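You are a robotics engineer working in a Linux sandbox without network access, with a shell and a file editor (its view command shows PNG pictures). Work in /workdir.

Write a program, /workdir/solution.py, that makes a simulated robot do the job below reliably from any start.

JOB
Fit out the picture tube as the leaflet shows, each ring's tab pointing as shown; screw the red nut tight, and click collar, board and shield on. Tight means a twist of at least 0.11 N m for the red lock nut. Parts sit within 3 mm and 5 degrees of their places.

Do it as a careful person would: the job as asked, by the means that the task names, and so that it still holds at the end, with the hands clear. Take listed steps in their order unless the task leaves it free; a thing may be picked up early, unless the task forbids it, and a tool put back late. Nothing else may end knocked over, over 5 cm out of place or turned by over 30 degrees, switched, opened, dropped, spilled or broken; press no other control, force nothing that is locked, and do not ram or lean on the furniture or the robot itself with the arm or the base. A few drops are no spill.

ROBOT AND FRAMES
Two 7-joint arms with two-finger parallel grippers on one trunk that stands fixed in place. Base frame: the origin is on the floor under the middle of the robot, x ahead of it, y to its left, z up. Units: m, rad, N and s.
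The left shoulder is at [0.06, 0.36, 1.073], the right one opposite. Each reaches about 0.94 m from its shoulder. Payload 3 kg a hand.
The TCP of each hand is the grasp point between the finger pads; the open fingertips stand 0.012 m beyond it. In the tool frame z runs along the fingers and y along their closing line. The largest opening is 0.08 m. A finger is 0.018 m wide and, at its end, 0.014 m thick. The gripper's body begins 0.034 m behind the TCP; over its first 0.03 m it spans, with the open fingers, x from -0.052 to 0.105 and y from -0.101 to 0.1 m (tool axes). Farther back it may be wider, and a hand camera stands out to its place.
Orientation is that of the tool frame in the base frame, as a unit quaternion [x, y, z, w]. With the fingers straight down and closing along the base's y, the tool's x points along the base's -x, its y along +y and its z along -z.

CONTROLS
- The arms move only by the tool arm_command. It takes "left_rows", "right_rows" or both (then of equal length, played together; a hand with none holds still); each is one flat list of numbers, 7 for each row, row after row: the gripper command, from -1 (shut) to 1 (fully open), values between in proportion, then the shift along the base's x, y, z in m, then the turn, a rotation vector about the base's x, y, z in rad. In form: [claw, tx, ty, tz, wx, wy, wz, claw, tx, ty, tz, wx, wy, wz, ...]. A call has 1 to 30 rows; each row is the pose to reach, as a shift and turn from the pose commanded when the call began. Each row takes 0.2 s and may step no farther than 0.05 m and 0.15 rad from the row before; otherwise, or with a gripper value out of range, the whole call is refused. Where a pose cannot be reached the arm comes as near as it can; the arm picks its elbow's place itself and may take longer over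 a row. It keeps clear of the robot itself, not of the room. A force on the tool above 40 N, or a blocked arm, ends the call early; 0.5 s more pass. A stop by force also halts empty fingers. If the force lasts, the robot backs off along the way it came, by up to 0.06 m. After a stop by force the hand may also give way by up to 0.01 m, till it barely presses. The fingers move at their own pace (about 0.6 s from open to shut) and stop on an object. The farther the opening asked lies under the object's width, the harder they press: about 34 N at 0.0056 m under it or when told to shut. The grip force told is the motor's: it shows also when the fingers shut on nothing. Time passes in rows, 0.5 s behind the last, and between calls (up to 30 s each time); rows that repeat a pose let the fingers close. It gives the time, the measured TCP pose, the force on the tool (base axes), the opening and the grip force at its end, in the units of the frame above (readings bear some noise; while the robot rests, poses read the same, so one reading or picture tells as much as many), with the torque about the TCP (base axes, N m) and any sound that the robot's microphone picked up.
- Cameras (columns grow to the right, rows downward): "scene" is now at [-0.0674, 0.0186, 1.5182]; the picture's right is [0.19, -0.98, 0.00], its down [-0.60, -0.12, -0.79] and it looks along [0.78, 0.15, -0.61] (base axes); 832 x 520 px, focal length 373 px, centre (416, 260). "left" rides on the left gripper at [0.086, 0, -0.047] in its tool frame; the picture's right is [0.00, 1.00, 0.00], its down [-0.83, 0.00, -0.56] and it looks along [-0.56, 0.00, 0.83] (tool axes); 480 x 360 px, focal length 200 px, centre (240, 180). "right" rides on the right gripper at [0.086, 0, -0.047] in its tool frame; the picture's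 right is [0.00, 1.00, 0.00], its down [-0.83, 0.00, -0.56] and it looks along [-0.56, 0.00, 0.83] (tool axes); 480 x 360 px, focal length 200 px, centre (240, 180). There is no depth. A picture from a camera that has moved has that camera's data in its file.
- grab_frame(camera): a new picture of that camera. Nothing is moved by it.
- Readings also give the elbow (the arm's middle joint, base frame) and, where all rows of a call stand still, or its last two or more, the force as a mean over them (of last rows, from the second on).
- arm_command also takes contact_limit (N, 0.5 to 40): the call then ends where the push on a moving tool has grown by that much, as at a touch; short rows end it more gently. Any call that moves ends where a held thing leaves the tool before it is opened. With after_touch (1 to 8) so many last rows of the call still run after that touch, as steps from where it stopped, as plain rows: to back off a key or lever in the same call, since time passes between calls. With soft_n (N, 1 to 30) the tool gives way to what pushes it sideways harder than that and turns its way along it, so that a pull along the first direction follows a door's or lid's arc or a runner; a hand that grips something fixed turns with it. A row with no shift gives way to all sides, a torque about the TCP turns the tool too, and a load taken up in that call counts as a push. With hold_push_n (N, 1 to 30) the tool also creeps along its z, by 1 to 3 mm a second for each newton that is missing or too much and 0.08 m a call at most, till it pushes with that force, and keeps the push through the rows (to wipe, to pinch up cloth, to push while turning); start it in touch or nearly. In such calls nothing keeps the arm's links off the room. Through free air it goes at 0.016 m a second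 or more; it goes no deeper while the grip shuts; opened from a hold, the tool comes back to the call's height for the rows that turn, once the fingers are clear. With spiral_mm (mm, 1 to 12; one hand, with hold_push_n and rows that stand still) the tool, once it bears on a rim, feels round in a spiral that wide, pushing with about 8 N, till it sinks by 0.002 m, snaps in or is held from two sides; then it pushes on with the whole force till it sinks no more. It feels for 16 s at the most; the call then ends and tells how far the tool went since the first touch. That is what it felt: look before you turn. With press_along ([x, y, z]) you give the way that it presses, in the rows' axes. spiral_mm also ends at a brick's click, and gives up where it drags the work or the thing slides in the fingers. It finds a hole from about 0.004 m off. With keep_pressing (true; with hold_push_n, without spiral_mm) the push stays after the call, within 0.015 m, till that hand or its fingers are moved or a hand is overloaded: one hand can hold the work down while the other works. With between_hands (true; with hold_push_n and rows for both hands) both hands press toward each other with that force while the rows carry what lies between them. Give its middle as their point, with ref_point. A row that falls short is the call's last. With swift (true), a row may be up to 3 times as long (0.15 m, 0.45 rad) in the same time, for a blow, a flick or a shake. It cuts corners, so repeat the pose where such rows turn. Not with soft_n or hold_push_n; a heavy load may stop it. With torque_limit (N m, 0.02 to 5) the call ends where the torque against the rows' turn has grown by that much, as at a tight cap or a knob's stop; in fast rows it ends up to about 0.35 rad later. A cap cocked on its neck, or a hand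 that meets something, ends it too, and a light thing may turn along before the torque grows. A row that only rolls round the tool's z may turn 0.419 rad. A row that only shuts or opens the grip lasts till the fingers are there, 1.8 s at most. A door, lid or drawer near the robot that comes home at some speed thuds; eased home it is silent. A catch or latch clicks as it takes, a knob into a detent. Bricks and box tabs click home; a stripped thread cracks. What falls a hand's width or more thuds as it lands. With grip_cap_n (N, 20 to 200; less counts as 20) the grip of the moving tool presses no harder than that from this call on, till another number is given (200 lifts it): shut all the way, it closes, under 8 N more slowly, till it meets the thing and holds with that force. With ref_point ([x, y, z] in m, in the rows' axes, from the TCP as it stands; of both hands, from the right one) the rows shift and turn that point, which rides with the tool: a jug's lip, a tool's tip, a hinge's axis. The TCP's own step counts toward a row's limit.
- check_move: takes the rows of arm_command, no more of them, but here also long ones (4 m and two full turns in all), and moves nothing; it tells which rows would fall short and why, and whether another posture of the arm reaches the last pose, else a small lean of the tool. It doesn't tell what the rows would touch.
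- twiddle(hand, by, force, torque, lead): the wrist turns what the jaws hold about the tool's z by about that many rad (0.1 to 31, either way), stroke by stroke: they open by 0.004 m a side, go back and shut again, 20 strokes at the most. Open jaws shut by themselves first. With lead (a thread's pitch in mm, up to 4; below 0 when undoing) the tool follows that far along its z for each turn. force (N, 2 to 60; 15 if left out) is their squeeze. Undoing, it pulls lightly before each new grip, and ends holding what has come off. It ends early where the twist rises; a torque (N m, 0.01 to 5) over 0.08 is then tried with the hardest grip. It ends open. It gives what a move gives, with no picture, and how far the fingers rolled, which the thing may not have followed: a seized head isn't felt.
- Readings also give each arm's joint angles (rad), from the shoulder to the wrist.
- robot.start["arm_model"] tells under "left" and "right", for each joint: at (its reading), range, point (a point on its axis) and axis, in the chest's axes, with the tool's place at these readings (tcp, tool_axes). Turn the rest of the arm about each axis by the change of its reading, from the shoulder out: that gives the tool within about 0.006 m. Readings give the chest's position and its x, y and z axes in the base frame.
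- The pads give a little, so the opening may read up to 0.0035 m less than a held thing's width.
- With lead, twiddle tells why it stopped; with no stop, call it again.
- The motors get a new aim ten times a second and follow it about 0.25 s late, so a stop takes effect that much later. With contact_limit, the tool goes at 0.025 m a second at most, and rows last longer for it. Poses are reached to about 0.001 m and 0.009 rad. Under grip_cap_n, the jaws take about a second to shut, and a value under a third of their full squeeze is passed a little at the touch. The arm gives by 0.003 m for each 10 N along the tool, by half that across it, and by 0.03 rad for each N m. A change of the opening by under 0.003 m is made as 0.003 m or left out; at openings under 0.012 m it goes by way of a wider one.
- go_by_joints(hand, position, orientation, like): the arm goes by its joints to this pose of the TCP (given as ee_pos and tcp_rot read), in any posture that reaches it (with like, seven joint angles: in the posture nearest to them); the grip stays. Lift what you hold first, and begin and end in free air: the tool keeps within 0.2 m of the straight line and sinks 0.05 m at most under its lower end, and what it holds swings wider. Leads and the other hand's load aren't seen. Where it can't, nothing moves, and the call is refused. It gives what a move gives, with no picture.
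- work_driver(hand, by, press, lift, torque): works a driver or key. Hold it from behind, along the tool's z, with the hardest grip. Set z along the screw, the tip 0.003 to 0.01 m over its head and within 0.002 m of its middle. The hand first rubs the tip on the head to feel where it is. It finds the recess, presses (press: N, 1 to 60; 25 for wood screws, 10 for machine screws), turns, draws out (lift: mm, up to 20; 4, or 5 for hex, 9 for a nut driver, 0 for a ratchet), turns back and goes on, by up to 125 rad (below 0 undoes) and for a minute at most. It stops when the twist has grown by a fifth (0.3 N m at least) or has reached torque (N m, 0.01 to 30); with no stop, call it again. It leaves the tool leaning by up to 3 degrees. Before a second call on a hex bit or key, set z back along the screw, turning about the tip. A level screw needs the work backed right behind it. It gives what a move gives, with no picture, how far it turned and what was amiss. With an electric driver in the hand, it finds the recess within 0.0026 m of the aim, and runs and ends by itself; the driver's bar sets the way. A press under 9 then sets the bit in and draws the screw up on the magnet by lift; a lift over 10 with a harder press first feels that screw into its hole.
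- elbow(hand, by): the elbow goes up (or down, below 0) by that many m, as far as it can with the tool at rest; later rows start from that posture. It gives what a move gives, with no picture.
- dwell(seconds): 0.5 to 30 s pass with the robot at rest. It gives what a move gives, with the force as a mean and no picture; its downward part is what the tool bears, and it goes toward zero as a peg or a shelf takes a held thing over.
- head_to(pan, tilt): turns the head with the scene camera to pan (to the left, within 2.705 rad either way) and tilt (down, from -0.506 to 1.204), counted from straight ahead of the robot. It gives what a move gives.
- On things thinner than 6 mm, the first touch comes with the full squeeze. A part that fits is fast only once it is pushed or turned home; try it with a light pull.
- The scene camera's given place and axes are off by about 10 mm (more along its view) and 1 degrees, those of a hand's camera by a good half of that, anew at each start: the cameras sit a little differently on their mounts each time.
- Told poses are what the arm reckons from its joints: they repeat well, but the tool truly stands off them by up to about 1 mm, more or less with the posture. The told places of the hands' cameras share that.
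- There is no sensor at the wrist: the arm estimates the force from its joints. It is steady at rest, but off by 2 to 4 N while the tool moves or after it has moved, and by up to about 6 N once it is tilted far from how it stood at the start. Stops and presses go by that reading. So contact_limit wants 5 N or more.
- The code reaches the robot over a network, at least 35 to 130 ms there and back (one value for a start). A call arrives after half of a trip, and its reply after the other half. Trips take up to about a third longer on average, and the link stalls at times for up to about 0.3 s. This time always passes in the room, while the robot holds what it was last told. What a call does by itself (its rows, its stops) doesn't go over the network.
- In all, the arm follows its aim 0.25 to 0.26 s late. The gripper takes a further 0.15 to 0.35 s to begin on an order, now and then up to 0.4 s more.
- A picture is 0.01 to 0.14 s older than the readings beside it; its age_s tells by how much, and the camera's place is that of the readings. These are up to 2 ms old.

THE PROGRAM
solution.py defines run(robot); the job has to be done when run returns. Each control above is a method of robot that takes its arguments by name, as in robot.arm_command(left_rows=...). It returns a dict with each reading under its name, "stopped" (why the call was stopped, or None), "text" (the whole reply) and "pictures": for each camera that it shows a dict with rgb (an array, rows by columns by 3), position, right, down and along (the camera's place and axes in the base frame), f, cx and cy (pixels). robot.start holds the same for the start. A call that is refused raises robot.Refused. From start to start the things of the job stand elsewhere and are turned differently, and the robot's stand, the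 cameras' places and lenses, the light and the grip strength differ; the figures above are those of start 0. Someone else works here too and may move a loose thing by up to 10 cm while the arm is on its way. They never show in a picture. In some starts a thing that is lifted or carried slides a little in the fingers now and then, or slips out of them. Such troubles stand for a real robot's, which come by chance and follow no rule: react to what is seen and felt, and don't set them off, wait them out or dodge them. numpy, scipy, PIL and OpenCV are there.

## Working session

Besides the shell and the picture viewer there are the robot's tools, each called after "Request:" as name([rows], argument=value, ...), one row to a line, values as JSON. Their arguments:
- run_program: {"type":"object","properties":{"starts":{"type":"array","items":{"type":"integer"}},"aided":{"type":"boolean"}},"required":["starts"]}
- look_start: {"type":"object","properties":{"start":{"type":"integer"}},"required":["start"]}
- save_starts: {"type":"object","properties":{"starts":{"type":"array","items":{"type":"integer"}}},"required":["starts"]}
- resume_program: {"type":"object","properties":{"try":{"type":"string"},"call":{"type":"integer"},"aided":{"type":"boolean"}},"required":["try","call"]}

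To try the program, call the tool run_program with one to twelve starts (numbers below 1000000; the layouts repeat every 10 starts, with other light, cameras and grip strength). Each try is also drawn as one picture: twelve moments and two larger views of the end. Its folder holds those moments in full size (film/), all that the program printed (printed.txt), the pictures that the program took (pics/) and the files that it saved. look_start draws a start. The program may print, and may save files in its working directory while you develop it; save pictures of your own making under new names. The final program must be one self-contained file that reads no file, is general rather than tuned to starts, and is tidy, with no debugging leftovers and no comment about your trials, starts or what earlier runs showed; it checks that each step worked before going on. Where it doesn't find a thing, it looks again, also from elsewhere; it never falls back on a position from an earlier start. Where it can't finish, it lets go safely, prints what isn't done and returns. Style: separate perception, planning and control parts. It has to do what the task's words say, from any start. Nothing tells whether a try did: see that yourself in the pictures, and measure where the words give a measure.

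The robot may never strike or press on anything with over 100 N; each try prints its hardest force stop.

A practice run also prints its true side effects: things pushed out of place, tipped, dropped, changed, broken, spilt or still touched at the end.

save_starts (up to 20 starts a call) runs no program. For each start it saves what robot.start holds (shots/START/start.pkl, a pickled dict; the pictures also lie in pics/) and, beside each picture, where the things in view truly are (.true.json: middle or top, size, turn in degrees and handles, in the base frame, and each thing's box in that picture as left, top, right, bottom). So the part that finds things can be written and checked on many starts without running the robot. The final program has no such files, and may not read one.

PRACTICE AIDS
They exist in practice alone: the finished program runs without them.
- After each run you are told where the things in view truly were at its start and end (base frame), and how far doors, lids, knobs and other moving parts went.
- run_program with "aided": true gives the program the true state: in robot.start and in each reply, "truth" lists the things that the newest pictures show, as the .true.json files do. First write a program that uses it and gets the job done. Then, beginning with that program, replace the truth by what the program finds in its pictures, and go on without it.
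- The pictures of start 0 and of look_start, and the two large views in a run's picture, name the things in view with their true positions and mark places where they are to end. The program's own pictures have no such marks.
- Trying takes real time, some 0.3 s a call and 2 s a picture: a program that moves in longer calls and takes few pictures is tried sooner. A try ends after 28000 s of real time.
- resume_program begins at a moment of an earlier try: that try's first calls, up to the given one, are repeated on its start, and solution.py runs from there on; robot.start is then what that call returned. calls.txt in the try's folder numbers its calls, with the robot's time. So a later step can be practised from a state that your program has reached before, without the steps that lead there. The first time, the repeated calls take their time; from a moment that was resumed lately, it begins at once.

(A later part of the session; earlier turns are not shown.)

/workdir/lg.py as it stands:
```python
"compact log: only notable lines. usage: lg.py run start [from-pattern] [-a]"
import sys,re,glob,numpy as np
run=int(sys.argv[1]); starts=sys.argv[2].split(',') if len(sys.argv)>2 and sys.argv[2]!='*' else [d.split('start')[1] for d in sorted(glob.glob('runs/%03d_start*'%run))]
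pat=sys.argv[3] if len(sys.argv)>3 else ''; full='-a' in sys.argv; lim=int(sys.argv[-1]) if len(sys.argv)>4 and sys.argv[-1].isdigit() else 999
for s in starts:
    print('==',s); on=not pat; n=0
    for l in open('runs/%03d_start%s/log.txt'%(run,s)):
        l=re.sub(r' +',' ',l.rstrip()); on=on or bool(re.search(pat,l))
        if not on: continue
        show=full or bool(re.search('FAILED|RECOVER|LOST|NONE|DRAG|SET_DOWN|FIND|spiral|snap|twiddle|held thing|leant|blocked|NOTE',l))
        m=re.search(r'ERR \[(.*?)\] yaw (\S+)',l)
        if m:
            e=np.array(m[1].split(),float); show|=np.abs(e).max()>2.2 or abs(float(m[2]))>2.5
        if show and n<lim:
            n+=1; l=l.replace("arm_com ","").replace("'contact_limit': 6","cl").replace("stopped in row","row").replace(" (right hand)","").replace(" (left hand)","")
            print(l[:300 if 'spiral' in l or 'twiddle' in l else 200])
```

```bash
cd /workdir; cat src/50_kinematics.py; cat tools.py; python3 lg.py 19 3 COIL -a 45 | head -5;  grep -n "ATTEMPT" runs/019_start3/log.txt | head -3; sed -n 1,50p runs/019_start3/log.txt | cut -c1-230
```

```text
# ======================================================================================
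# Planning
# ======================================================================================

def hand_spheres():
    """Spheres that fill the hand and wrist: x, y, z, radius (tool frame) and the finger they ride on."""
    spheres = [(0, 0, z, radius, 0) for z, radius in ((-135, 52), (-170, 52), (-203, 60), (-237, 58))]
    spheres += [(87, 0, -49, 22, 0), (78, 0, -76, 18, 0), (50, 0, -90, 16, 0), (0, 68, -122, 25, 0), (0, -68, -122, 25, 0)]
    spheres += [(-44, y, z, 9, 0) for y in (-11, 11) for z in (-52, -73)] + [(-30, 0, -56, 12, 0)]
    for y in np.linspace(-96, 96, 17):
        spheres += [(x, y, -40, 6, 0) for x in (-14, 0, 14)]
    for y in np.linspace(-86, 86, 9):
        spheres += [(x * side, y, z, 17, 0) for x, z in ((10, -58), (16, -83)) for side in (-1, 1)]
    for side in (-1, 1):
        spheres += [(x, side * y, z, 0, side) for x in (-9, 0, 9) for y in (0, 7, 14) for z in (FINGERTIP / MM, 3)]
        spheres += [(0, side * 10, -6, 10, side), (0, side * 14, -16, 12, side), (0, side * 15, -27, 12, side)]
    return np.array(spheres) * [MM, MM, MM, MM, 1]


class Chain:
    """The kinematics and the bulk of one arm, with its elbow up."""

    HAND = hand_spheres()
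    # Spheres of the forearm: how far back from the wrist, how far to the inner side, radius.
    FOREARM = np.array([(0, 0, 56), (0, 40, 56), (0, 76, 56), (45, 90, 42), (90, 85, 40), (135, 68, 42),
                        (180, 35, 55), (230, 0, 62), (290, 0, 62)]) * MM
    RADII = np.r_[HAND[:, 3], FOREARM[:, 2], 0.11]
    FREE = [0, 1, 3, 4, 5, 6]

    def __init__(self, model, chest):
        self.at, self.anchors = np.array(model["at"]), apply(chest, np.array(model["point"]))
        self.axes = unit(np.array(model["axis"])) @ chest[:3, :3].T
        self.tool = chest @ pose(model["tcp"], Rotation.from_matrix(np.transpose(model["tool_axes"])).as_rotvec())
        self.shoulder = self.anchors[0]
        self.inward = -np.sign(model["point"][0][1])
        self.low, self.high = np.array(model["range"]).T + [[0.2], [-0.2]]
        self.low[3], self.low[5] = 0.62, 0.3  # short of the stretched elbow and the straight wrist

    def forward(self, joints):
        """Tool poses, and points on and directions of the joint axes, for rows of joint angles."""
        moved, anchors, axes = np.eye(4)[None], [], []
        for anchor, axis, angles in zip(self.anchors, self.axes, (joints - self.at).T):
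            turn = np.tile(np.eye(4), (len(joints), 1, 1))
            turn[:, :3, :3] = Rotation.from_rotvec(np.outer(angles, axis)).as_matrix()
            turn[:, :3, 3] = anchor - turn[:, :3, :3] @ anchor
            moved = moved @ turn
            anchors.append(moved[:, :3, :3] @ anchor + moved[:, :3, 3])
            axes.append(moved[:, :3, :3] @ axis)
        return moved @ self.tool, np.stack(anchors, 1), np.stack(axes, 1)

    def bearing(self, points):
        return np.arctan2(points[..., 1] - self.shoulder[1], points[..., 0] - self.shoulder[0])

    def solve(self, tools):
        """Joint angles for tool poses, and how awkward they are (infinite where out of reach)."""
        joints = np.tile([0.0, 0.4, 0.0, 1.4, 0.0, 1.2, 0.0], (len(tools), 1))
        joints[:, 0] = self.bearing(tools[:, :3, 3] - 0.2 * tools[:, :3, 2]) * self.axes[0, 2]
        now, _, axes = self.forward(joints)
        roll = now[:, :3, :3].transpose(0, 2, 1) @ tools[:, :3, :3]
        joints[:, 6] = np.arctan2(roll[:, 1, 0] - roll[:, 0, 1], roll[:, 0, 0] + roll[:, 1, 1])
        joints[:, 6] *= (axes[:, 6] * now[:, :3, 2]).sum(1)
        for _ in range(10):
            now, anchors, axes = self.forward(joints)
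            turn = Rotation.from_matrix(tools[:, :3, :3] @ now[:, :3, :3].transpose(0, 2, 1)).as_rotvec()
            miss = np.c_[tools[:, :3, 3] - now[:, :3, 3], 0.3 * turn]
            slopes = np.dstack([np.cross(axes, now[:, None, :3, 3] - anchors), 0.3 * axes])[:, self.FREE]
            step = np.linalg.solve(slopes @ slopes.transpose(0, 2, 1) + 2e-5 * np.eye(6), slopes @ miss[..., None])[..., 0]
            joints[:, self.FREE] += step / np.maximum(np.abs(step).max(1, keepdims=True) / 0.6, 1)
            joints[:, 3] = np.maximum(joints[:, 3], self.low[3] - 0.05)
        middle = (self.low[6] + self.high[6]) / 2
        joints[:, 6] = middle + wrap(joints[:, 6] - middle)
        room = np.minimum(joints - self.low, self.high - joints)
        strain = (np.maximum(1 - room / 0.45, 0) ** 2).sum(1)
        return joints, np.where((norm(miss) < MM) & (room.min(1) > 0), strain, np.inf)

    def spheres(self, joints, gaps):
        """The middles of the spheres with the RADII, for rows of joint angles and finger gaps."""
        tools, anchors, axes = self.forward(joints)
        hand = self.HAND[:, :3] + np.multiply.outer(np.broadcast_to(gaps, len(joints)) / 2, np.outer(self.HAND[:, 4], (0, 1, 0)))
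        hand = hand @ tools[:, :3, :3].transpose(0, 2, 1) + tools[:, None, :3, 3]
        back = axes[:, 4] * np.sign((axes[:, 4] * (anchors[:, 3] - anchors[:, 4])).sum(1, keepdims=True))
        forearm = anchors[:, None, 4] + self.FOREARM[:, :2] @ np.stack([back, self.inward * axes[:, 5]], 1)
        return np.concatenate([hand, forearm, anchors[:, None, 3]], 1)


import pickle, json, numpy as np, cv2
from PIL import Image
def load(s):
    return pickle.load(open(f'/workdir/shots/{s}/start.pkl','rb'))
def truth(s):
    out=[]
    seen=set()
    for c in ('scene','left','right'):
        for t in json.load(open(f'/workdir/shots/{s}/pics/000_{c}.true.json'))['things']:
            k=(t['name'],tuple(t['centre']))
            if k not in seen:
                seen.add(k); out.append(t)
    return out
def grid(ims,nc):
    h=max(i.shape[0] for i in ims); w=max(i.shape[1] for i in ims)
    nr=(len(ims)+nc-1)//nc
    G=np.zeros((nr*h,nc*w,3),np.uint8)
    for k,i in enumerate(ims):
        if i.ndim==2: i=np.dstack([i]*3)
        G[(k//nc)*h:(k//nc)*h+i.shape[0],(k%nc)*w:(k%nc)*w+i.shape[1]]=i
    return G
def save(n,im): Image.fromarray(np.asarray(im).astype(np.uint8)).save(f'/workdir/v/{n}.png')
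def up(im,k): return cv2.resize(im,None,fx=k,fy=k,interpolation=cv2.INTER_CUBIC)
def pk(run,n):
    import glob
    d=glob.glob(f'/workdir/runs/{run}*')[0] if not str(run).startswith('/') else run
    return pickle.load(open(f'{d}/{n}.pkl','rb'))
def rect(pic,o,ex,ey,w,h,res):
    # sample plane o+ u*ex + v*ey, u in [0,w], v in [0,h]
    u,v=np.meshgrid(np.arange(int(w/res))*res,np.arange(int(h/res))*res)
    P=np.array(o)+u[...,None]*np.array(ex)+v[...,None]*np.array(ey)-pic['position']
    z=P@pic['along']
    x=pic['cx']+pic['f']*(P@pic['right'])/z-0.5; y=pic['cy']+pic['f']*(P@pic['down'])/z-0.5
    return cv2.remap(pic['rgb'],x.astype(np.float32),y.astype(np.float32),cv2.INTER_CUBIC)
def ray(pic,u,v):
    d=pic['along']+(u+0.5-pic['cx'])/pic['f']*pic['right']+(v+0.5-pic['cy'])/pic['f']*pic['down']
    return d/np.linalg.norm(d)
def tri(obs):
    A=np.zeros((3,3)); b=np.zeros(3)
    for pic,u,v in obs:
        d=ray(pic,u,v); M=np.eye(3)-np.outer(d,d); A+=M; b+=M@pic['position']
    return np.linalg.solve(A,b)
def proj(pic,P):
    P=np.asarray(P,float)-pic['position']; z=P@pic['along']
    return np.stack([pic['cx']+pic['f']*(P@pic['right'])/z-0.5,pic['cy']+pic['f']*(P@pic['down'])/z-0.5],-1)
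def ruled(pic,c,ex,ey,w,h,res=0.0002,lab=(0,0),step=0.01,gain=1.0):
    "view of the plane through c; ex right, ey up; ticks in mm"
    ex=np.array(ex,float); ey=np.array(ey,float)
    im=rect(pic,np.array(c)-ex*w/2+ey*h/2,ex,-ey,w,h,res)
    im=(255*(im/255.)**(1/gain)).astype(np.uint8).copy()
    H,W=im.shape[:2]
    xs=np.arange(np.ceil((lab[0]-w/2)/step),(lab[0]+w/2)/step)*step; ys=np.arange(np.ceil((lab[1]-h/2)/step),(lab[1]+h/2)/step)*step
    for x in xs:
        u=int(round((x-lab[0]+w/2)/res)); cv2.putText(im,'%d'%round(x*1000),(u-8,12),0,0.38,(0,255,255),1)
        for y in ys:
            v=int(round((lab[1]+h/2-y)/res)); cv2.line(im,(u-2,v),(u+2,v),(0,255,255),1); cv2.line(im,(u,v-2),(u,v+2),(0,255,255),1)
    for y in ys:
        v=int(round((lab[1]+h/2-y)/res)); cv2.putText(im,'%d'%round(y*1000),(0,v+4),0,0.38,(0,255,255),1)
    return im
def side(pic,c,w,h,res=0.0002,z0=0.86,**k):
    d=np.array(c)-pic['position']; d[2]=0; d/=np.linalg.norm(d)
    return ruled(pic,c,[d[1],-d[0],0],[0,0,1],w,h,res,lab=(0,c[2]-z0),**k)
def top(pic,c,w,h,res=0.0002,yaw=-90,**k):
    a=np.radians(yaw)
    return ruled(pic,c,[np.cos(a),np.sin(a),0],[-np.sin(a),np.cos(a),0],w,h,res,**k)
def survey(s):
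    d='/workdir/runs/%s_start%d'%('013' if s in(17,18) else '014',s)
    st=pickle.load(open(d+'/start.pkl','rb'))
    out=[dict(pic=st['pictures'][h],read=st,hand=h,name='s'+h[0]) for h in('left','right')]
    for n in 'a0 a1 b0 b1 b2 b3'.split():
        for h in('left','right'):
            out.append(dict(pk(d,n+h[0]),hand=h,name=n+h[0]))
    return st,out
def mkview(v,hand=None):
    import lib
    from scipy.spatial.transform import Rotation
    h=hand or v['hand']; r=v['read']
    return lib.View(v['pic'],h,lib.pose(r[h+'_ee_pos'],Rotation.from_quat(r[h+'_tcp_rot']).as_rotvec()),r[h+'_finger_gap'])
def calview(p):
    import lib
    v=lib.View(p,'left',np.eye(4),0.08); return v
def overlay(v,bodies,k=3,half=None,col=(0,255,255),im=None,sp=0.0015):
    import lib
    im=up(v.rgb,k).copy() if im is None else im; allp=[]
    for shape,T in bodies:
        for s in shape:
            P=lib.apply(T,s.edges(lib.apply(lib.inverse(T),v.eye),sp)[0]); d=lib.norm(P-v.eye)
            r,_,_=lib.cast([lib.Body(lib.Kind('x',a),b) for a,b in bodies],v.eye,(P-v.eye)/d[:,None]); P=P[r>d-0.0015]
            q=(v.project(P)[0]+0.5)*k-0.5; allp.append(q)
            for x,y in q:
                if 0<=x<im.shape[1]-1 and 0<=y<im.shape[0]-1: im[int(round(y)),int(round(x))]=col
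    q=np.concatenate(allp); c=(q.min(0)+q.max(0))/2
    if half is None: return im
    return cv2.getRectSubPix(im,(2*half,2*half),(float(round(c[0]))+.5,float(round(c[1]))+.5))
def tpose(t,kind):
    import lib
    c=np.array(t['centre']); yaw=np.radians(t['yaw']-90); T=lib.upright(c,yaw)
    lo,hi=kind.skin.min(0),kind.skin.max(0); m=(lo+hi)/2
    if kind.name=='yoke': m=np.array([0,0,0.035])
    return T@lib.pose(-m)
def KINDS():
    import lib
    return {'picture tube':lib.TUBE,'blue degaussing coil':lib.COIL,'deflection yoke':lib.YOKE,'purple magnet ring':lib.PURPLE,'green magnet ring':lib.GREEN,'yellow magnet ring':lib.YELLOW,'white spacer':lib.SPACER,'red lock nut':lib.NUT,'steel neck collar':lib.COLLAR,'brown neck board':lib.BOARD,'tin shield':lib.SHIELD,'ring board':lib.TRAY}
def calibrated(s):
    import lib
    st,V=survey(s); c=lib.Calibration(); views=[mkview(v) for v in V]
    for v in views: c.add(v)
    c.solve(); return st,views,c
def closeup(p,hand='left',gap=0.08,tint=None):
    import lib
    v=lib.View(p,hand,np.eye(4),gap)
    m=np.eye(4); m[:3,:3]=np.array([[0,1,0],[-0.8268,0,-0.5625],[-0.5625,0,0.8268]]).T; m[:3,3]=[0.086,0,-0.047]
    v.tool=v.told@np.linalg.inv(m); v.balance(v.finger_tint()); return v
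== 3
5:  63 c32  ATTEMPT coil
22: 108 c61  ATTEMPT coil
27: 110 c62  ATTEMPT coil
   0 c0   SURVEY
  36 c26   find_things v14 tube [705, 43, 861]; coil [786, 298, 859]; yoke [941, 117, 868]; purple ring [732, -120, 876]; spacer [800, -253, 877]; green ring [732, -186, 875]; spacer [800, -186, 877]; yellow ring [732, -253, 877];
  36 c26  GAUGE_TUBE
  63 c32   track_tube v17 [705.2, 44.2, 858.0] y-175 t0 ERR [ 0.4  0.2 -2. ] yaw -0 tilt 0 | 0.63/0.82
  63 c32  ATTEMPT coil
  63 c32   APPROACH coil
  68 c36    confirm v19 coil [785.6, 297.8, 858.7] y1 t0 ERR [-0.3 -0.2 -1.3] yaw -0 tilt 0 | 0.89/0.85 0.89/0.85 0.86/0.87 0.85/0.87
  68 c36   TAKE coil left yaw -95 lean 0 cost 0.4 goal [0.705, 0.044, 0.88]
  75 c41      l arm_com {'contact_limit': 6} [709.7, 351.7, 871.6] F [-1.5, -0.2, 1.5] gap 0.0238 J3 0.145 ['stopped in row 7 (left hand): TOUCH']
  80 c46    held_pose v20 coil [786.7, 300.0, 905.5] y2 t1 ERR [ 0.7 -0.  -0.5] yaw -0 tilt 0 d[ 2.1  0.6  1.   0.7 -0.  -0.8] | 0.90/0.83 0.86/0.82
  80 c46   LINE_UP
  84 c48    held_pose v21 coil [705.7, 43.7, 1128.6] y5 t1 ERR [ 0.7 -0.2 -0.4] yaw -0 tilt 0 d[ 0.4  0.2  0.3  0.1  0.1 -0.4] | 0.89/0.86 0.92/0.95
  84 c48    track_tube v21 [704.7, 43.4, 858.0] y-175 t0 ERR [-0.1 -0.6 -2. ] yaw -0 tilt 0 | 0.65/0.74
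  88 c51   PUT_ON
  94 c52      l arm_com {'contact_limit': 6} [625.3, 91.5, 988.5] F [-0.4, -0.1, 0.2] gap 0.0088 J3 0.325 []
  97 c53      l arm_com {'contact_limit': 6} [625.6, 90.8, 939.3] F [-1.3, 0.3, 1.1] gap 0.0088 J3 0.312 []
 100 c56   fitted_pose v22 coil [708.4, 43.9, 880.3] y4 t0 ERR [-0.6 -0.1 -1.7] yaw 0 tilt 0 off[ 3.7  0.6  0.3  0.1  0.2 -0.5] | 0.80/0.71 0.81/0.75 0.62/0.74 0.63/0.69
 102 c58   fitted_pose v23 coil [708.4, 43.9, 880.8] y4 t0 ERR [-0.6 -0.1 -1.2] yaw 0 tilt 0 off[ 3.6  0.5  0.9 -0.   0.2 -0.4] | 0.75/0.73 0.76/0.75 0.73/0.60 0.65/0.53
 106 c60   fitted_pose v24 coil [708.5, 43.8, 881.2] y4 t1 ERR [-0.5 -0.1 -0.8] yaw 0 tilt 0 off[ 3.7  0.5  1.3 -0.3  0.3 -0.3] | 0.70/0.61 0.66/0.62 0.64/0.62 0.53/0.44
 106 c60   FAILED the coil is not in its place
 106 c60  RECOVER
 108 c61  ATTEMPT coil
 108 c61   APPROACH coil
 108 c61   APPROACH coil
 108 c61   FAILED the coil is out of reach
 108 c61  RECOVER
 110 c62  ATTEMPT coil
 110 c62   APPROACH coil
 110 c62   APPROACH coil
 110 c62   FAILED the coil is out of reach
 110 c62  RECOVER
 111 c63  ATTEMPT coil
 111 c63   APPROACH coil
 111 c63   APPROACH coil
 111 c63   FAILED the coil is out of reach
 111 c63  RECOVER
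 113 c64  ATTEMPT coil
 113 c64   APPROACH coil
 113 c64   APPROACH coil
 113 c64   FAILED the coil is out of reach
 113 c64  RECOVER
 115 c65  ATTEMPT coil
 115 c65   APPROACH coil
 115 c65   APPROACH coil
 115 c65   FAILED the coil is out of reach
 115 c65  RECOVER
 116 c66  ATTEMPT coil
 116 c66   APPROACH coil
 116 c66   APPROACH coil
 116 c66   FAILED the coil is out of reach
```

```bash
cd /workdir; for f in runs/01[789]_start*/log.txt; do echo $f; grep -E "TAKE coil|fitted_pose.*coil|held_pose.*coil" $f | cut -c1-200 | head -5; grep -A3 "PUT_ON" $f | head -4 | cut -c1-160; done; ls runs/019_start3 | grep -v pkl
```

```text
runs/017_start1/log.txt
runs/017_start5/log.txt
runs/017_start7/log.txt
runs/017_start9/log.txt
runs/018_start1/log.txt
  70 c36    TAKE coil left yaw 95 lean 0 cost 0.4 goal [0.729, 0.195, 0.88]
  81 c46     held_pose v20 coil [675.1, 435.8, 903.7] y173 t1 ERR [ 0.2 -2.2 -2.3] yaw -0 tilt 1 d[-3.8 -0.   4.1  0.1 -1.   1. ] | 0.00/0.80 0.95/0.92
  86 c49     held_pose v21 coil [728.4, 195.0, 1126.3] y176 t2 ERR [ 0.5 -2.9 -2.7] yaw 0 tilt 1 d[-0.4 -0.2  1.7  1.  -0.1  0.1] | 0.95/0.93 0.91/0.94
runs/018_start5/log.txt
  74 c36    TAKE coil left yaw 265 lean 0 cost 0.3 goal [0.695, 0.132, 0.881]
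  84 c44     held_pose v20 coil [688.9, 391.0, 907.5] y84 t0 ERR [-0.2 -0.   1.5] yaw -1 tilt 1 dNONE | 0.00/0.74 0.00/0.86
  89 c46     held_pose v21 coil [694.6, 132.4, 1129.8] y84 t0 ERR [-1.4  0.4  1.8] yaw -1 tilt 0 dNONE | 0.00/0.76 0.00/0.93
 104 c54    fitted_pose v22 coil [694.6, 132.3, 881.5] y85 t0 ERR [-1.5  0.2 -0.5] yaw 0 tilt 0 off[ 0.2  0.2  0.3  0.1 -0.2  1.4] | 0.86/0.71 0.83/0.78 0.70/0.79 0.41/0.55
  92 c49    PUT_ON
  99 c50       l arm_com {'contact_limit': 6} [756.0, 201.3, 989.2] F [-1.2, -0.3, -0.9] gap 0.0088 J3 0.056 []
 101 c51       l arm_com {'contact_limit': 6} [756.9, 201.5, 940.0] F [-1.2, -0.8, -0.7] gap 0.0088 J3 0.054 []
 104 c54    fitted_pose v22 coil [694.6, 132.3, 881.5] y85 t0 ERR [-1.5  0.2 -0.5] yaw 0 tilt 0 off[ 0.2  0.2  0.3  0.1 -0.2  1.4] | 0.86/0.71 0.83/0.78 0.70/0.
runs/018_start7/log.txt
  82 c39    TAKE coil right yaw 95 lean 0 cost 0.4 goal [0.615, -0.299, 0.881]
  91 c47     held_pose v20 coil [765.7, -64.3, 893.8] y-44 t8 ERR [-0.7 -0.7 -1.3] yaw 0 tilt 8 d[ 1.7  0.5 11.5 -7.9  0.2  0.6] | 0.85/0.87 0.89/0.90
  98 c49     held_pose v21 coil [612.8, -297.1, 1114.2] y-51 t11 ERR [-0.5 -0.8 -0.9] yaw 0 tilt 11 d[-0.2  1.1  5.2 -3.3  0.4  0.1] | 0.88/0.95 0.69/0.21
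 113 c57    fitted_pose v22 coil [613.5, -298.5, 880.9] y-51 t0 ERR [-0.5 -0.6 -1.1] yaw -0 tilt 0 off[-1.5  0.9 -0.   0.2  0.2 -0.2] | 0.89/0.86 0.87/0.87 0.87/0.77 0.53/0.41
 101 c52    PUT_ON
 108 c53       r arm_com {'contact_limit': 6} [525.2, -274.8, 989.7] F [0.0, 0.8, -0.2] gap 0.009 J3 0.185 []
 110 c54       r arm_com {'contact_limit': 6} [525.6, -274.8, 939.7] F [1.5, 2.6, -1.0] gap 0.009 J3 0.187 []
 113 c57    fitted_pose v22 coil [613.5, -298.5, 880.9] y-51 t0 ERR [-0.5 -0.6 -1.1] yaw -0 tilt 0 off[-1.5  0.9 -0.   0.2  0.2 -0.2] | 0.89/0.86 0.87/0.87 0.87
runs/018_start9/log.txt
  72 c37    TAKE coil left yaw -85 lean 0 cost 0.4 goal [0.723, 0.166, 0.88]
  81 c45     held_pose v20 coil [668.8, 409.4, 906.3] y2 t0 ERR [-0.2  1.4  0.3] yaw 1 tilt 1 dNONE | 0.00/0.85 0.00/0.80
  86 c48     held_pose v21 coil [722.5, 166.2, 1129.3] y-2 t0 ERR [-0.4  2.2  1.3] yaw 2 tilt 1 dNONE | 0.00/0.83 0.00/0.95
 100 c55    fitted_pose v22 coil [722.1, 166.1, 880.6] y-4 t0 ERR [ 0.1  1.1 -1.4] yaw 0 tilt 0 off[-0.8 -0.2  0.3 -0.2  0.1 -1.5] | 0.92/0.93 0.84/0.77 0.77/0.75 0.58/0.65
  88 c50    PUT_ON
  95 c51       l arm_com {'contact_limit': 6} [645.3, 115.2, 988.8] F [-0.4, 0.3, 1.3] gap 0.0088 J3 0.445 []
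  97 c52       l arm_com {'contact_limit': 6} [644.7, 114.8, 939.6] F [-0.5, -1.2, 0.0] gap 0.0088 J3 0.422 []
 100 c55    fitted_pose v22 coil [722.1, 166.1, 880.6] y-4 t0 ERR [ 0.1  1.1 -1.4] yaw 0 tilt 0 off[-0.8 -0.2  0.3 -0.2  0.1 -1.5] | 0.92/0.93 0.84/0.77 0.77/0.
runs/019_start0/log.txt
  94 c54   TAKE coil left yaw -95 lean 0 cost 0.6 goal [0.695, 0.164, 0.88]
 104 c62    held_pose v24 coil [703.2, 435.7, 904.9] y100 t1 ERR [ 1.2  0.8 -1.1] yaw -0 tilt 1 d[ 0.5  0.9  3.5  1.2 -0.6 -1.3] | 0.82/0.76 0.91/0.94
 109 c64    held_pose v25 coil [694.3, 165.8, 1127.1] y15 t1 ERR [ 0.4 -0.2 -0.9] yaw -0 tilt 1 d[ 0.3 -0.2  1.3  0.3  0.7  0.1] | 0.95/0.91 0.96/0.87
 125 c72   fitted_pose v26 coil [694.7, 162.1, 880.9] y16 t0 ERR [-0.2  0.  -1.1] yaw -0 tilt 0 off[-0.  -1.3  0.5  0.2  0.2  1.5] | 0.84/0.84 0.81/0.84 0.74/0.82 0.75/0.71
 113 c67   PUT_ON
 119 c68      l arm_com {'contact_limit': 6} [608.1, 198.3, 993.3] F [0.7, -0.6, 1.8] gap 0.0089 J3 0.194 []
 122 c69      l arm_com {'contact_limit': 6} [608.1, 198.5, 939.3] F [-0.2, 1.1, 0.1] gap 0.0089 J3 0.188 []
 125 c72   fitted_pose v26 coil [694.7, 162.1, 880.9] y16 t0 ERR [-0.2  0.  -1.1] yaw -0 tilt 0 off[-0.  -1.3  0.5  0.2  0.2  1.5] | 0.84/0.84 0.81/0.84 0.74/0.
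runs/019_start21/log.txt
  68 c36   TAKE coil left yaw 95 lean 0 cost 0.4 goal [0.728, 0.195, 0.88]
  77 c44    held_pose v20 coil [671.6, 436.9, 903.2] y174 t1 ERR [-1.3 -2.  -2.8] yaw -0 tilt 1 d[-2.4 -0.6  4.3  0.8 -1.   1. ] | 0.94/0.71 0.94/0.98
  82 c46    held_pose v21 coil [728.1, 193.6, 1125.7] y176 t2 ERR [-0.8 -2.3 -2.3] yaw -0 tilt 1 d[-0.6 -0.1  1.7  1.  -0.2  0.1] | 0.91/0.94 0.92/0.93
  98 c54   fitted_pose v22 coil [730.4, 194.4, 879.5] y177 t0 ERR [-1.6 -1.6 -2.5] yaw 0 tilt 0 off[ 2.7  0.  -0.5  0.  -0.   1.1] | 0.69/0.98 0.67/0.77 0.61/0.77 0.51/0.45
 101 c56   fitted_pose v23 coil [730.5, 195.1, 880.7] y177 t0 ERR [-1.5 -0.9 -1.3] yaw 0 tilt 0 off[2.8 0.8 0.7 0.4 0.  1.1] | 0.70/0.80 0.68/0.82 0.53/0.52 0.46/0.40
  85 c49   PUT_ON
  92 c50      l arm_com {'contact_limit': 6} [649.9, 145.7, 992.7] F [-2.0, 0.1, 0.1] gap 0.009 J3 0.332 []
  95 c51      l arm_com {'contact_limit': 6} [649.4, 145.4, 939.6] F [-2.1, 0.2, 2.9] gap 0.009 J3 0.319 []
  98 c54   fitted_pose v22 coil [730.4, 194.4, 879.5] y177 t0 ERR [-1.6 -1.6 -2.5] yaw 0 tilt 0 off[ 2.7  0.  -0.5  0.  -0.   1.1] | 0.69/0.98 0.67/0.77 0.61/0.
runs/019_start3/log.txt
  68 c36   TAKE coil left yaw -95 lean 0 cost 0.4 goal [0.705, 0.044, 0.88]
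  80 c46    held_pose v20 coil [786.7, 300.0, 905.5] y2 t1 ERR [ 0.7 -0.  -0.5] yaw -0 tilt 0 d[ 2.1  0.6  1.   0.7 -0.  -0.8] | 0.90/0.83 0.86/0.82
  84 c48    held_pose v21 coil [705.7, 43.7, 1128.6] y5 t1 ERR [ 0.7 -0.2 -0.4] yaw -0 tilt 0 d[ 0.4  0.2  0.3  0.1  0.1 -0.4] | 0.89/0.86 0.92/0.95
 100 c56   fitted_pose v22 coil [708.4, 43.9, 880.3] y4 t0 ERR [-0.6 -0.1 -1.7] yaw 0 tilt 0 off[ 3.7  0.6  0.3  0.1  0.2 -0.5] | 0.80/0.71 0.81/0.75 0.62/0.74 0.63/0.69
 102 c58   fitted_pose v23 coil [708.4, 43.9, 880.8] y4 t0 ERR [-0.6 -0.1 -1.2] yaw 0 tilt 0 off[ 3.6  0.5  0.9 -0.   0.2 -0.4] | 0.75/0.73 0.76/0.75 0.73/0.60 0.65/0.53
  88 c51   PUT_ON
  94 c52      l arm_com {'contact_limit': 6} [625.3, 91.5, 988.5] F [-0.4, -0.1, 0.2] gap 0.0088 J3 0.325 []
  97 c53      l arm_com {'contact_limit': 6} [625.6, 90.8, 939.3] F [-1.3, 0.3, 1.1] gap 0.0088 J3 0.312 []
 100 c56   fitted_pose v22 coil [708.4, 43.9, 880.3] y4 t0 ERR [-0.6 -0.1 -1.7] yaw 0 tilt 0 off[ 3.7  0.6  0.3  0.1  0.2 -0.5] | 0.80/0.71 0.81/0.75 0.62/0.74 
runs/019_start8/log.txt
  93 c56   TAKE coil left yaw -95 lean 0 cost 0.6 goal [0.672, 0.147, 0.881]
 104 c66    held_pose v24 coil [729.6, 474.1, 903.6] y87 t2 ERR [ 1.7 -0.8 -0.4] yaw -0 tilt 2 d[ 0.2  1.3  3.7  2.   0.  -1.6] | 0.90/0.87 0.93/0.96
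 110 c68    held_pose v25 coil [671.0, 147.5, 1120.8] y-5 t6 ERR [ 0.4 -2.8 -1.2] yaw 1 tilt 5 d[ 0.9 -0.5  6.3  3.2  1.9 -0.2] | 0.93/0.94 0.90/0.83
 124 c74   fitted_pose v26 coil [670.1, 144.4, 881.4] y-6 t0 ERR [ 0.1 -2.5 -0.6] yaw -0 tilt 0 off[-1.5 -0.1  0.4  0.   0.4  0. ] | 0.87/0.90 0.90/0.87 0.83/0.83 0.84/0.76
 112 c69   PUT_ON
 118 c70      l arm_com {'contact_limit': 6} [601.9, 208.2, 990.0] F [1.2, -1.8, -0.1] gap 0.009 J3 0.082 []
 121 c71      l arm_com {'contact_limit': 6} [602.1, 208.1, 940.2] F [0.8, -1.8, -0.6] gap 0.009 J3 0.082 []
 124 c74   fitted_pose v26 coil [670.1, 144.4, 881.4] y-6 t0 ERR [ 0.1 -2.5 -0.6] yaw -0 tilt 0 off[-1.5 -0.1  0.4  0.   0.4  0. ] | 0.87/0.90 0.90/0.87 0.83/0.
calls.txt
film
film.png
log.txt
pics
printed.txt
solution.py
```

```bash
cd /workdir; python3 lg.py 19 0 | head -60
```

```text
== 0
 78 c43 SET_DOWN
 214 c118 l {'hold_push_n': 8, 'spiral_mm': 4} [699.5, 161.2, 1039.4] F [-4.0, -1.2, 2.1] gap 0.0415 J3 0.175 ['the left tool went since the first touch: [0.0022, -0.0007, -0.0008]', 'row 10: it sank and bears again, or is held from two sides']
 225 c126 FAILED the purple ring is not in its place
 225 c126 RECOVER
 406 c237 l {'hold_push_n': 8, 'spiral_mm': 4} [691.6, 163.3, 1039.9] F [2.3, 0.9, 1.7] gap 0.0375 J3 0.34 ['the left tool went since the first touch: [-0.0019, -0.0016, -0.0006]', 'row 10: it sank and bears again, or is held from two sides']
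 420 c245 FAILED the spacer is not in its place
 420 c245 RECOVER
 477 c279 SET_DOWN
 582 c312 l twiddle {'by': 14, 'force': 15, 'torque': 0.22, 'lead': 1.0} [694.6, 163.1, 1042.9] F [0.4, -0.3, -0.3] gap 0.0603 J3 0.45 ['fingers rolled: 13.998', 'strokes: 6']
 620 c313 l twiddle {'by': 14, 'force': 15, 'torque': 0.22, 'lead': 1.0} [694.6, 163.7, 1043.2] F [0.3, 0.2, -1.2] gap 0.0601 J3 0.168 ['fingers rolled: 5.219', 'strokes: 5', 'stopped: the twist at the wrist rose to the torque asked for']
 638 c326 held_pose v88 collar [691.2, -217.8, 924.1] y-1 t0 ERR [-0.8 0.3 0.6] yaw 0 tilt 0 dNONE | -0.13/0.88 -0.26/0.45
 642 c328 held_pose v89 collar [695.1, 164.6, 1086.4] y-6 t0 ERR [0. 0.6 0.9] yaw 0 tilt 1 dNONE | -0.13/0.93 0.46/0.30
 650 c333 l {'hold_push_n': 15, 'spiral_mm': 4} [693.7, 166.2, 1056.9] F [-0.4, 1.0, 0.9] gap 0.0301 J3 0.202 ['the left tool went since the first touch: [-0.0005, 0.0004, -0.0205]', 'row 10: it sank and bears again, or is held from two sides']
 654 c335 l {'hold_push_n': 29} [693.2, 166.3, 1052.8] F [-5.1, 1.7, 29.6] gap 0.0304 J3 0.206 ['heard: snap']
 665 c343 FAILED the collar is not in its place
 665 c343 RECOVER
 668 c344 FIND collar
 676 c348 find_things v94 tube [696, 163, 858]; collar LOST; board [964, 206, 858]; shield [720, -285, 859]; ring board [704, -118, 859] | 0.01/0.31 -0.01/0.31 0.03/0.07 0.06/0.06 0.09/0.10 0.12/0.11 
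 704 c366 find_things v102 tube [695, 164, 859]; collar LOST; board [962, 206, 859]; shield [719, -286, 859]; ring board [704, -118, 859] | 0.59/0.71 0.48/0.68 0.41/0.78 0.42/0.82 0.30/0.56 0.30/0.56 
 744 c384 find_things v110 tube [696, 164, 859]; collar LOST; board [962, 206, 859]; shield [720, -285, 859]; ring board [704, -119, 860] | 0.59/0.66 0.46/0.62 0.43/0.77 0.43/0.79 0.28/0.53 0.30/0.51 
 744 c384 FAILED the collar was not found
 744 c384 RECOVER
 758 c385 FIND collar
 767 c389 find_things v112 tube [696, 164, 859]; collar LOST; board [962, 206, 859]; shield [720, -285, 859]; ring board [704, -119, 860] | 0.01/0.06 0.07/0.07 0.02/0.27 0.02/0.28 0.06/0.12 0.05/0.14 
 795 c407 find_things v120 tube [696, 164, 859]; collar LOST; board [962, 206, 859]; shield [720, -286, 859]; ring board [704, -118, 859] | 0.58/0.70 0.48/0.66 0.40/0.80 0.40/0.81 0.29/0.53 0.31/0.55 
 835 c425 find_things v128 tube [696, 164, 859]; collar LOST; board [963, 206, 859]; shield [719, -285, 859]; ring board [704, -119, 860] | 0.58/0.65 0.44/0.60 0.43/0.80 0.43/0.80 0.26/0.51 0.29/0.49 
 835 c425 FAILED the collar was not found
 835 c425 RECOVER
 849 c426 FIND collar
 859 c430 find_things v130 tube [696, 164, 859]; collar LOST; board [963, 206, 859]; shield [719, -285, 859]; ring board [704, -119, 860] | 0.10/0.07 0.07/0.07 0.01/0.22 0.01/0.23 0.06/0.13 0.06/0.12 
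 888 c448 find_things v138 tube [695, 164, 859]; collar LOST; board [962, 206, 859]; shield [719, -286, 860]; ring board [704, -118, 859] | 0.59/0.69 0.48/0.66 0.40/0.82 0.41/0.83 0.29/0.54 0.31/0.56 
 929 c466 find_things v146 tube [696, 164, 859]; collar LOST; board [963, 206, 859]; shield [719, -285, 858]; ring board [704, -119, 859] | 0.60/0.66 0.46/0.62 0.43/0.77 0.42/0.78 0.27/0.49 0.30/0.48 
 929 c466 FAILED the collar was not found
 929 c466 RECOVER
 942 c467 FIND collar
 952 c471 find_things v148 tube [696, 164, 859]; collar LOST; board [963, 206, 859]; shield [719, -285, 858]; ring board [704, -119, 859] | -0.01/0.27 -0.01/0.34 0.06/0.11 0.07/0.08 0.06/0.03 0.05/0.0
 980 c489 find_things v156 tube [695, 164, 859]; collar LOST; board [962, 206, 859]; shield [719, -286, 860]; ring board [704, -118, 859] | 0.60/0.70 0.48/0.65 0.42/0.78 0.42/0.79 0.29/0.56 0.31/0.54 
1021 c507 find_things v164 tube [696, 164, 859]; collar LOST; board [963, 206, 859]; shield [719, -285, 858]; ring board [704, -119, 860] | 0.60/0.67 0.46/0.61 0.44/0.81 0.43/0.81 0.29/0.48 0.32/0.48 
1021 c507 FAILED the collar was not found
1021 c507 RECOVER
1035 c508 FIND collar
1044 c512 find_things v166 tube [696, 164, 859]; collar LOST; board [963, 206, 859]; shield [719, -285, 858]; ring board [704, -119, 860] | 0.00/0.32 0.01/0.31 0.00/0.00 0.00/0.52 0.06/0.05 0.05/0.11 
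1073 c530 find_things v174 tube [695, 164, 859]; collar LOST; board [962, 206, 859]; shield [719, -285, 860]; ring board [704, -119, 860] | 0.60/0.69 0.48/0.66 0.40/0.81 0.41/0.82 0.30/0.53 0.31/0.54 
1112 c548 find_things v182 tube [696, 164, 859]; collar LOST; board [962, 206, 859]; shield [719, -285, 857]; ring board [704, -119, 859] | 0.60/0.65 0.46/0.60 0.42/0.80 0.43/0.82 0.28/0.50 0.30/0.49 
1112 c548 FAILED the collar was not found
1112 c548 RECOVER
1126 c549 FIND collar
1135 c553 find_things v184 tube [696, 164, 859]; collar LOST; board [962, 206, 859]; shield [719, -285, 857]; ring board [704, -119, 859] | 0.10/0.37 -0.04/0.29 0.00/0.35 0.00/0.55 0.06/0.08 0.07/0.07
1164 c571 find_things v192 tube [695, 164, 859]; collar LOST; board [962, 206, 859]; shield [719, -286, 860]; ring board [704, -118, 859] | 0.59/0.69 0.48/0.65 0.40/0.79 0.40/0.79 0.30/0.53 0.29/0.54 
1203 c589 find_things v200 tube [696, 164, 859]; collar LOST; board [963, 206, 859]; shield [719, -285, 858]; ring board [704, -119, 860] | 0.60/0.66 0.47/0.62 0.43/0.81 0.44/0.81 0.29/0.53 0.31/0.52 
1203 c589 FAILED the collar was not found
1203 c589 RECOVER
1215 c590 FIND collar
1226 c595 find_things v202 tube [696, 164, 859]; collar LOST; board [963, 206, 859]; shield [719, -285, 858]; ring board [704, -119, 860] | 0.02/0.26 0.01/0.26 0.02/0.07 0.05/0.05 0.07/0.04 0.08/0.06
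1255 c613 find_things v210 tube [695, 164, 858]; collar LOST; board [962, 206, 859]; shield [719, -286, 860]; ring board [704, -119, 859] | 0.59/0.69 0.48/0.66 0.40/0.80 0.41/0.80 0.29/0.54 0.31/0.53 
1295 c631 find_things v218 tube [696, 164, 859]; collar LOST; board [963, 206, 859]; shield [719, -285, 858]; ring board [704, -119, 860] | 0.60/0.66 0.46/0.61 0.43/0.80 0.44/0.81 0.29/0.53 0.31/0.48 
1295 c631 FAILED the collar was not found
1295 c631 RECOVER
```

```bash
cd /workdir; python3 lg.py 19 8 | head -50
```

```text
== 8
 78 c45 held_pose v20 yoke [785.6, 358.1, 912.3] y-179 t8 ERR [ 0.6 -2.6 -0.1] yaw 1 tilt 8 d[-0. 1.1 0.1 -0.7 -0.2 -1.3] | 0.66/0.54 0.66/0.52
 78 c45 SET_DOWN
 81 c47 held_pose v21 yoke [739.4, 463.8, 889.2] y-179 t1 ERR [ 0.5 -2.9 0.2] yaw 0 tilt 1 d[-0.5 0.4 -0.1 -0.3 -0.5 0.3] | 0.68/0.54 0.70/0.55
 110 c68 held_pose v25 coil [671.0, 147.5, 1120.8] y-5 t6 ERR [ 0.4 -2.8 -1.2] yaw 1 tilt 5 d[ 0.9 -0.5 6.3 3.2 1.9 -0.2] | 0.93/0.94 0.90/0.83
 110 c68 track_tube v25 [671.5, 144.5, 859.0] y-6 t0 ERR [-0.3 -2.3 -1. ] yaw -0 tilt 0 | 0.68/0.77
 124 c74 fitted_pose v26 coil [670.1, 144.4, 881.4] y-6 t0 ERR [ 0.1 -2.5 -0.6] yaw -0 tilt 0 off[-1.5 -0.1 0.4 0. 0.4 0. ] | 0.87/0.90 0.90/0.87 0.83/0.83 0.84/0.76
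 131 c78 DRAG board left shift [-127.2 27. 0. ] turn 40
 146 c84 FIND board
 168 c93 confirm v32 board [825.7, 528.6, 859.8] y139 t0 ERR [ 0.7 -2.4 0.1] yaw 1 tilt 0 | 0.63/0.73 0.64/0.73 0.57/0.63 0.59/0.63
 178 c101 held_pose v33 board [827.5, 528.0, 905.4] y148 t3 ERR [-0.5 -3.5 -2.4] yaw 1 tilt 2 d[ 0.1 1.4 1.3 -2.7 -2.6 2. ] | 0.69/0.64 0.71/0.77
 178 c101 SET_DOWN
 184 c103 held_pose v34 board [789.7, 334.8, 889.4] y138 t0 ERR [-0.3 -3.2 -2.3] yaw 0 tilt 1 d[ 0.2 0.1 -0. -0.1 0.3 0.2] | 0.65/0.72 0.66/0.74
 216 c122 held_pose v38 yoke [671.0, 144.4, 1094.4] y-7 t0 ERR [-1.9 -2.6 0.4] yaw 0 tilt 1 d[ 0. -0.1 -0. 0.1 0. 0.9] | 0.61/0.62 0.63/0.63
 216 c122 track_tube v38 [670.5, 145.3, 859.0] y-6 t0 ERR [-2.3 -1.5 -1. ] yaw -0 tilt 0 | 0.56/0.71
 227 c129 fitted_pose v39 yoke [671.5, 145.1, 967.5] y-6 t2 ERR [-1.5 -2.1 3.5] yaw -0 tilt 0 off[ 0.8 -0.3 4.6 0.5 1.5 -0.2] | 0.72/0.58 0.73/0.67 0.72/0.68 0.73/0.67
 237 c133 fitted_pose v41 yoke [670.8, 145.5, 965.7] y-7 t2 ERR [-2.4 -0.9 1.7] yaw -1 tilt 0 off[ 0.1 0.1 2.8 -0.8 1.3 -0.9] | 0.66/0.52 0.68/0.57 0.68/0.57 0.67/0.58
 237 c133 FAILED the yoke is not in its place
 237 c133 RECOVER
 386 c220 r {'hold_push_n': 8, 'spiral_mm': 4} [667.6, 143.7, 1036.1] F [-0.5, 1.2, 4.0] gap 0.0417 J3 0.468 ['the right tool went since the first touch: [-0.0028, -0.0008, -0.0038]', 'row 10: it sank and bears again, or is held from two sides']
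 430 c247 r {'hold_push_n': 8, 'spiral_mm': 4} [670.3, 145.0, 1040.3] F [-1.4, 2.0, 4.1] gap 0.0378 J3 0.489 ['the right tool went since the first touch: [-0.0011, -0.0007, -0.0005]', 'row 10: it sank and bears again, or is held from two sides']
 501 c289 held_pose v78 spacer [755.3, -34.8, 928.1] y-3 t2 ERR [0.2 0.2 4.2] yaw 0 tilt 2 d[-2.5 -0. -4.9 2. 0.1 -0.6] | 0.08/0.39 0.39/0.55
 505 c291 held_pose v79 spacer [674.4, 147.5, 1079.4] y-6 t8 ERR [ 1.5 1.8 -3.5] yaw 0 tilt 0 d[ 0.1 -0.2 7.7 0.1 7.8 -0. ] | 0.25/0.38 0.52/0.60
 515 c295 r {'hold_push_n': 8, 'spiral_mm': 4} [671.8, 141.4, 1043.1] F [-3.1, 0.2, 4.3] gap 0.0375 J3 0.546 ['the right tool went since the first touch: [0.0003, 0.001, -0.0022]', 'row 10: it sank and bears again, or is held from two sides']
 614 c325 l twiddle {'by': 14, 'force': 15, 'torque': 0.22, 'lead': 1.0} [672.4, 146.0, 1044.0] F [1.8, -2.1, 0.7] gap 0.0603 J3 0.244 ['fingers rolled: 13.998', 'strokes: 6']
 652 c326 l twiddle {'by': 14, 'force': 15, 'torque': 0.22, 'lead': 1.0} [672.4, 145.7, 1045.0] F [1.6, -2.2, 0.3] gap 0.0597 J3 0.082 ['fingers rolled: 4.887', 'strokes: 4', 'stopped: the twist at the wrist rose to the torque asked for']
 684 c345 r {'hold_push_n': 15, 'spiral_mm': 4} [672.5, 145.2, 1054.2] F [-0.8, 0.6, 2.2] gap 0.0303 J3 -0.037 ['the right tool went since the first touch: [-0.0003, -0.0004, -0.0003]', 'row 10: it sank and bears again, or is held from two sides']
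 701 c358 r {'hold_push_n': 15, 'spiral_mm': 4} [672.1, 145.0, 1052.4] F [-3.0, 2.4, 3.3] gap 0.0303 J3 -0.017 ['the right tool went since the first touch: [0.0002, 0.0001, -0.0202]', 'row 10: it sank and bears again, or is held from two sides']
 710 c366 held_pose v92 collar [674.0, 145.4, 1087.3] y-6 t0 ERR [ 1. 0.4 -0.2] yaw 0 tilt 1 dNONE | -0.02/0.96 0.29/0.36
 720 c371 r {'hold_push_n': 15, 'spiral_mm': 4} [672.5, 145.2, 1052.5] F [-3.1, 1.0, 2.8] gap 0.0303 J3 -0.002 ['the right tool went since the first touch: [0.0003, 0.0002, 0.0001]', 'row 10: it sank and bears again, or is held from two sides']
 728 c377 FAILED the collar does not go on
 728 c377 RECOVER
 730 c378 SET_DOWN
 768 c400 held_pose v97 collar [674.3, 146.6, 1086.5] y114 t0 ERR [ 0.3 -1.4 -0. ] yaw 0 tilt 0 dNONE | 0.04/0.85 0.52/0.29
 777 c405 l {'hold_push_n': 15, 'spiral_mm': 4} [673.1, 144.9, 1055.0] F [1.3, -1.7, 3.2] gap 0.0303 J3 0.061 ['the left tool went since the first touch: [-0.0005, 0.0003, -0.0204]', 'row 10: it sank and bears again, or is held from two sides']
 786 c413 held_pose v98 collar [674.6, 145.1, 1086.0] y114 t0 ERR [ 0.6 -1.9 -4.5] yaw 0 tilt 1 dNONE | -0.08/0.03 0.46/0.24
 794 c418 l {'hold_push_n': 15, 'spiral_mm': 4} [673.5, 144.5, 1050.8] F [0.4, -2.2, 4.0] gap 0.0303 J3 0.068 ['the left tool went since the first touch: [-0.0006, 0.0007, -0.0203]', 'row 10: it sank and bears again, or is held from two sides']
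 803 c426 held_pose v99 collar [674.3, 144.5, 1086.3] y114 t0 ERR [ 1.3 -2.4 -5.2] yaw 0 tilt 2 dNONE | -0.07/0.06 0.43/0.29
 803 c426 track_tube v99 [673.9, 144.6, 859.0] y-6 t0 ERR [ 1. -2.3 -1. ] yaw 0 tilt 0 | 0.62/0.62
 812 c429 l {'hold_push_n': 15, 'spiral_mm': 4} [672.9, 144.6, 1050.7] F [3.4, -1.3, 2.7] gap 0.0303 J3 0.079 ['the left tool went since the first touch: [-0.0006, 0.0001, 0.0001]', 'row 10: it sank and bears again, or is held from two sides']
 819 c435 FAILED the collar does not go on
 819 c435 RECOVER
 821 c436 SET_DOWN
 837 c447 confirm v102 collar [680.1, 312.6, 860.9] y115 t0 ERR [-0.9 -2.4 1.4] yaw 0 tilt 0 | 0.84/0.91 0.83/0.91 0.85/0.92 0.84/0.91
 851 c458 track_tube v104 [673.2, 144.2, 859.0] y-6 t0 ERR [ 0.3 -2.6 -1. ] yaw 0 tilt 0 | 0.55/0.53
 857 c461 l {'hold_push_n': 15, 'spiral_mm': 4} [671.6, 144.3, 1056.9] F [1.2, -2.3, 2.4] gap 0.03 J3 0.375 ['the left tool went since the first touch: [-0.0001, 0.0001, -0.0202]', 'row 10: it sank and bears again, or is held from two sides']
 861 c463 l {'hold_push_n': 29} [671.6, 144.9, 1055.3] F [-4.7, 0.1, 28.3] gap 0.03 J3 0.372 ['heard: snap']
 869 c469 fitted_pose v106 collar [673.2, 144.5, 1042.1] y-6 t1 ERR [ 0.2 -2.5 1.6] yaw 0 tilt 0 off[-0.2 -0. 3.2 0.1 -0.7 0. ] | 0.30/0.55 0.25/0.27 0.27/0.28 0.11/0.15
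 873 c471 FAILED the collar is not in its place
 873 c471 RECOVERException ignored on flushing sys.stdout:
BrokenPipeError: [Errno 32] Broken pipe
```

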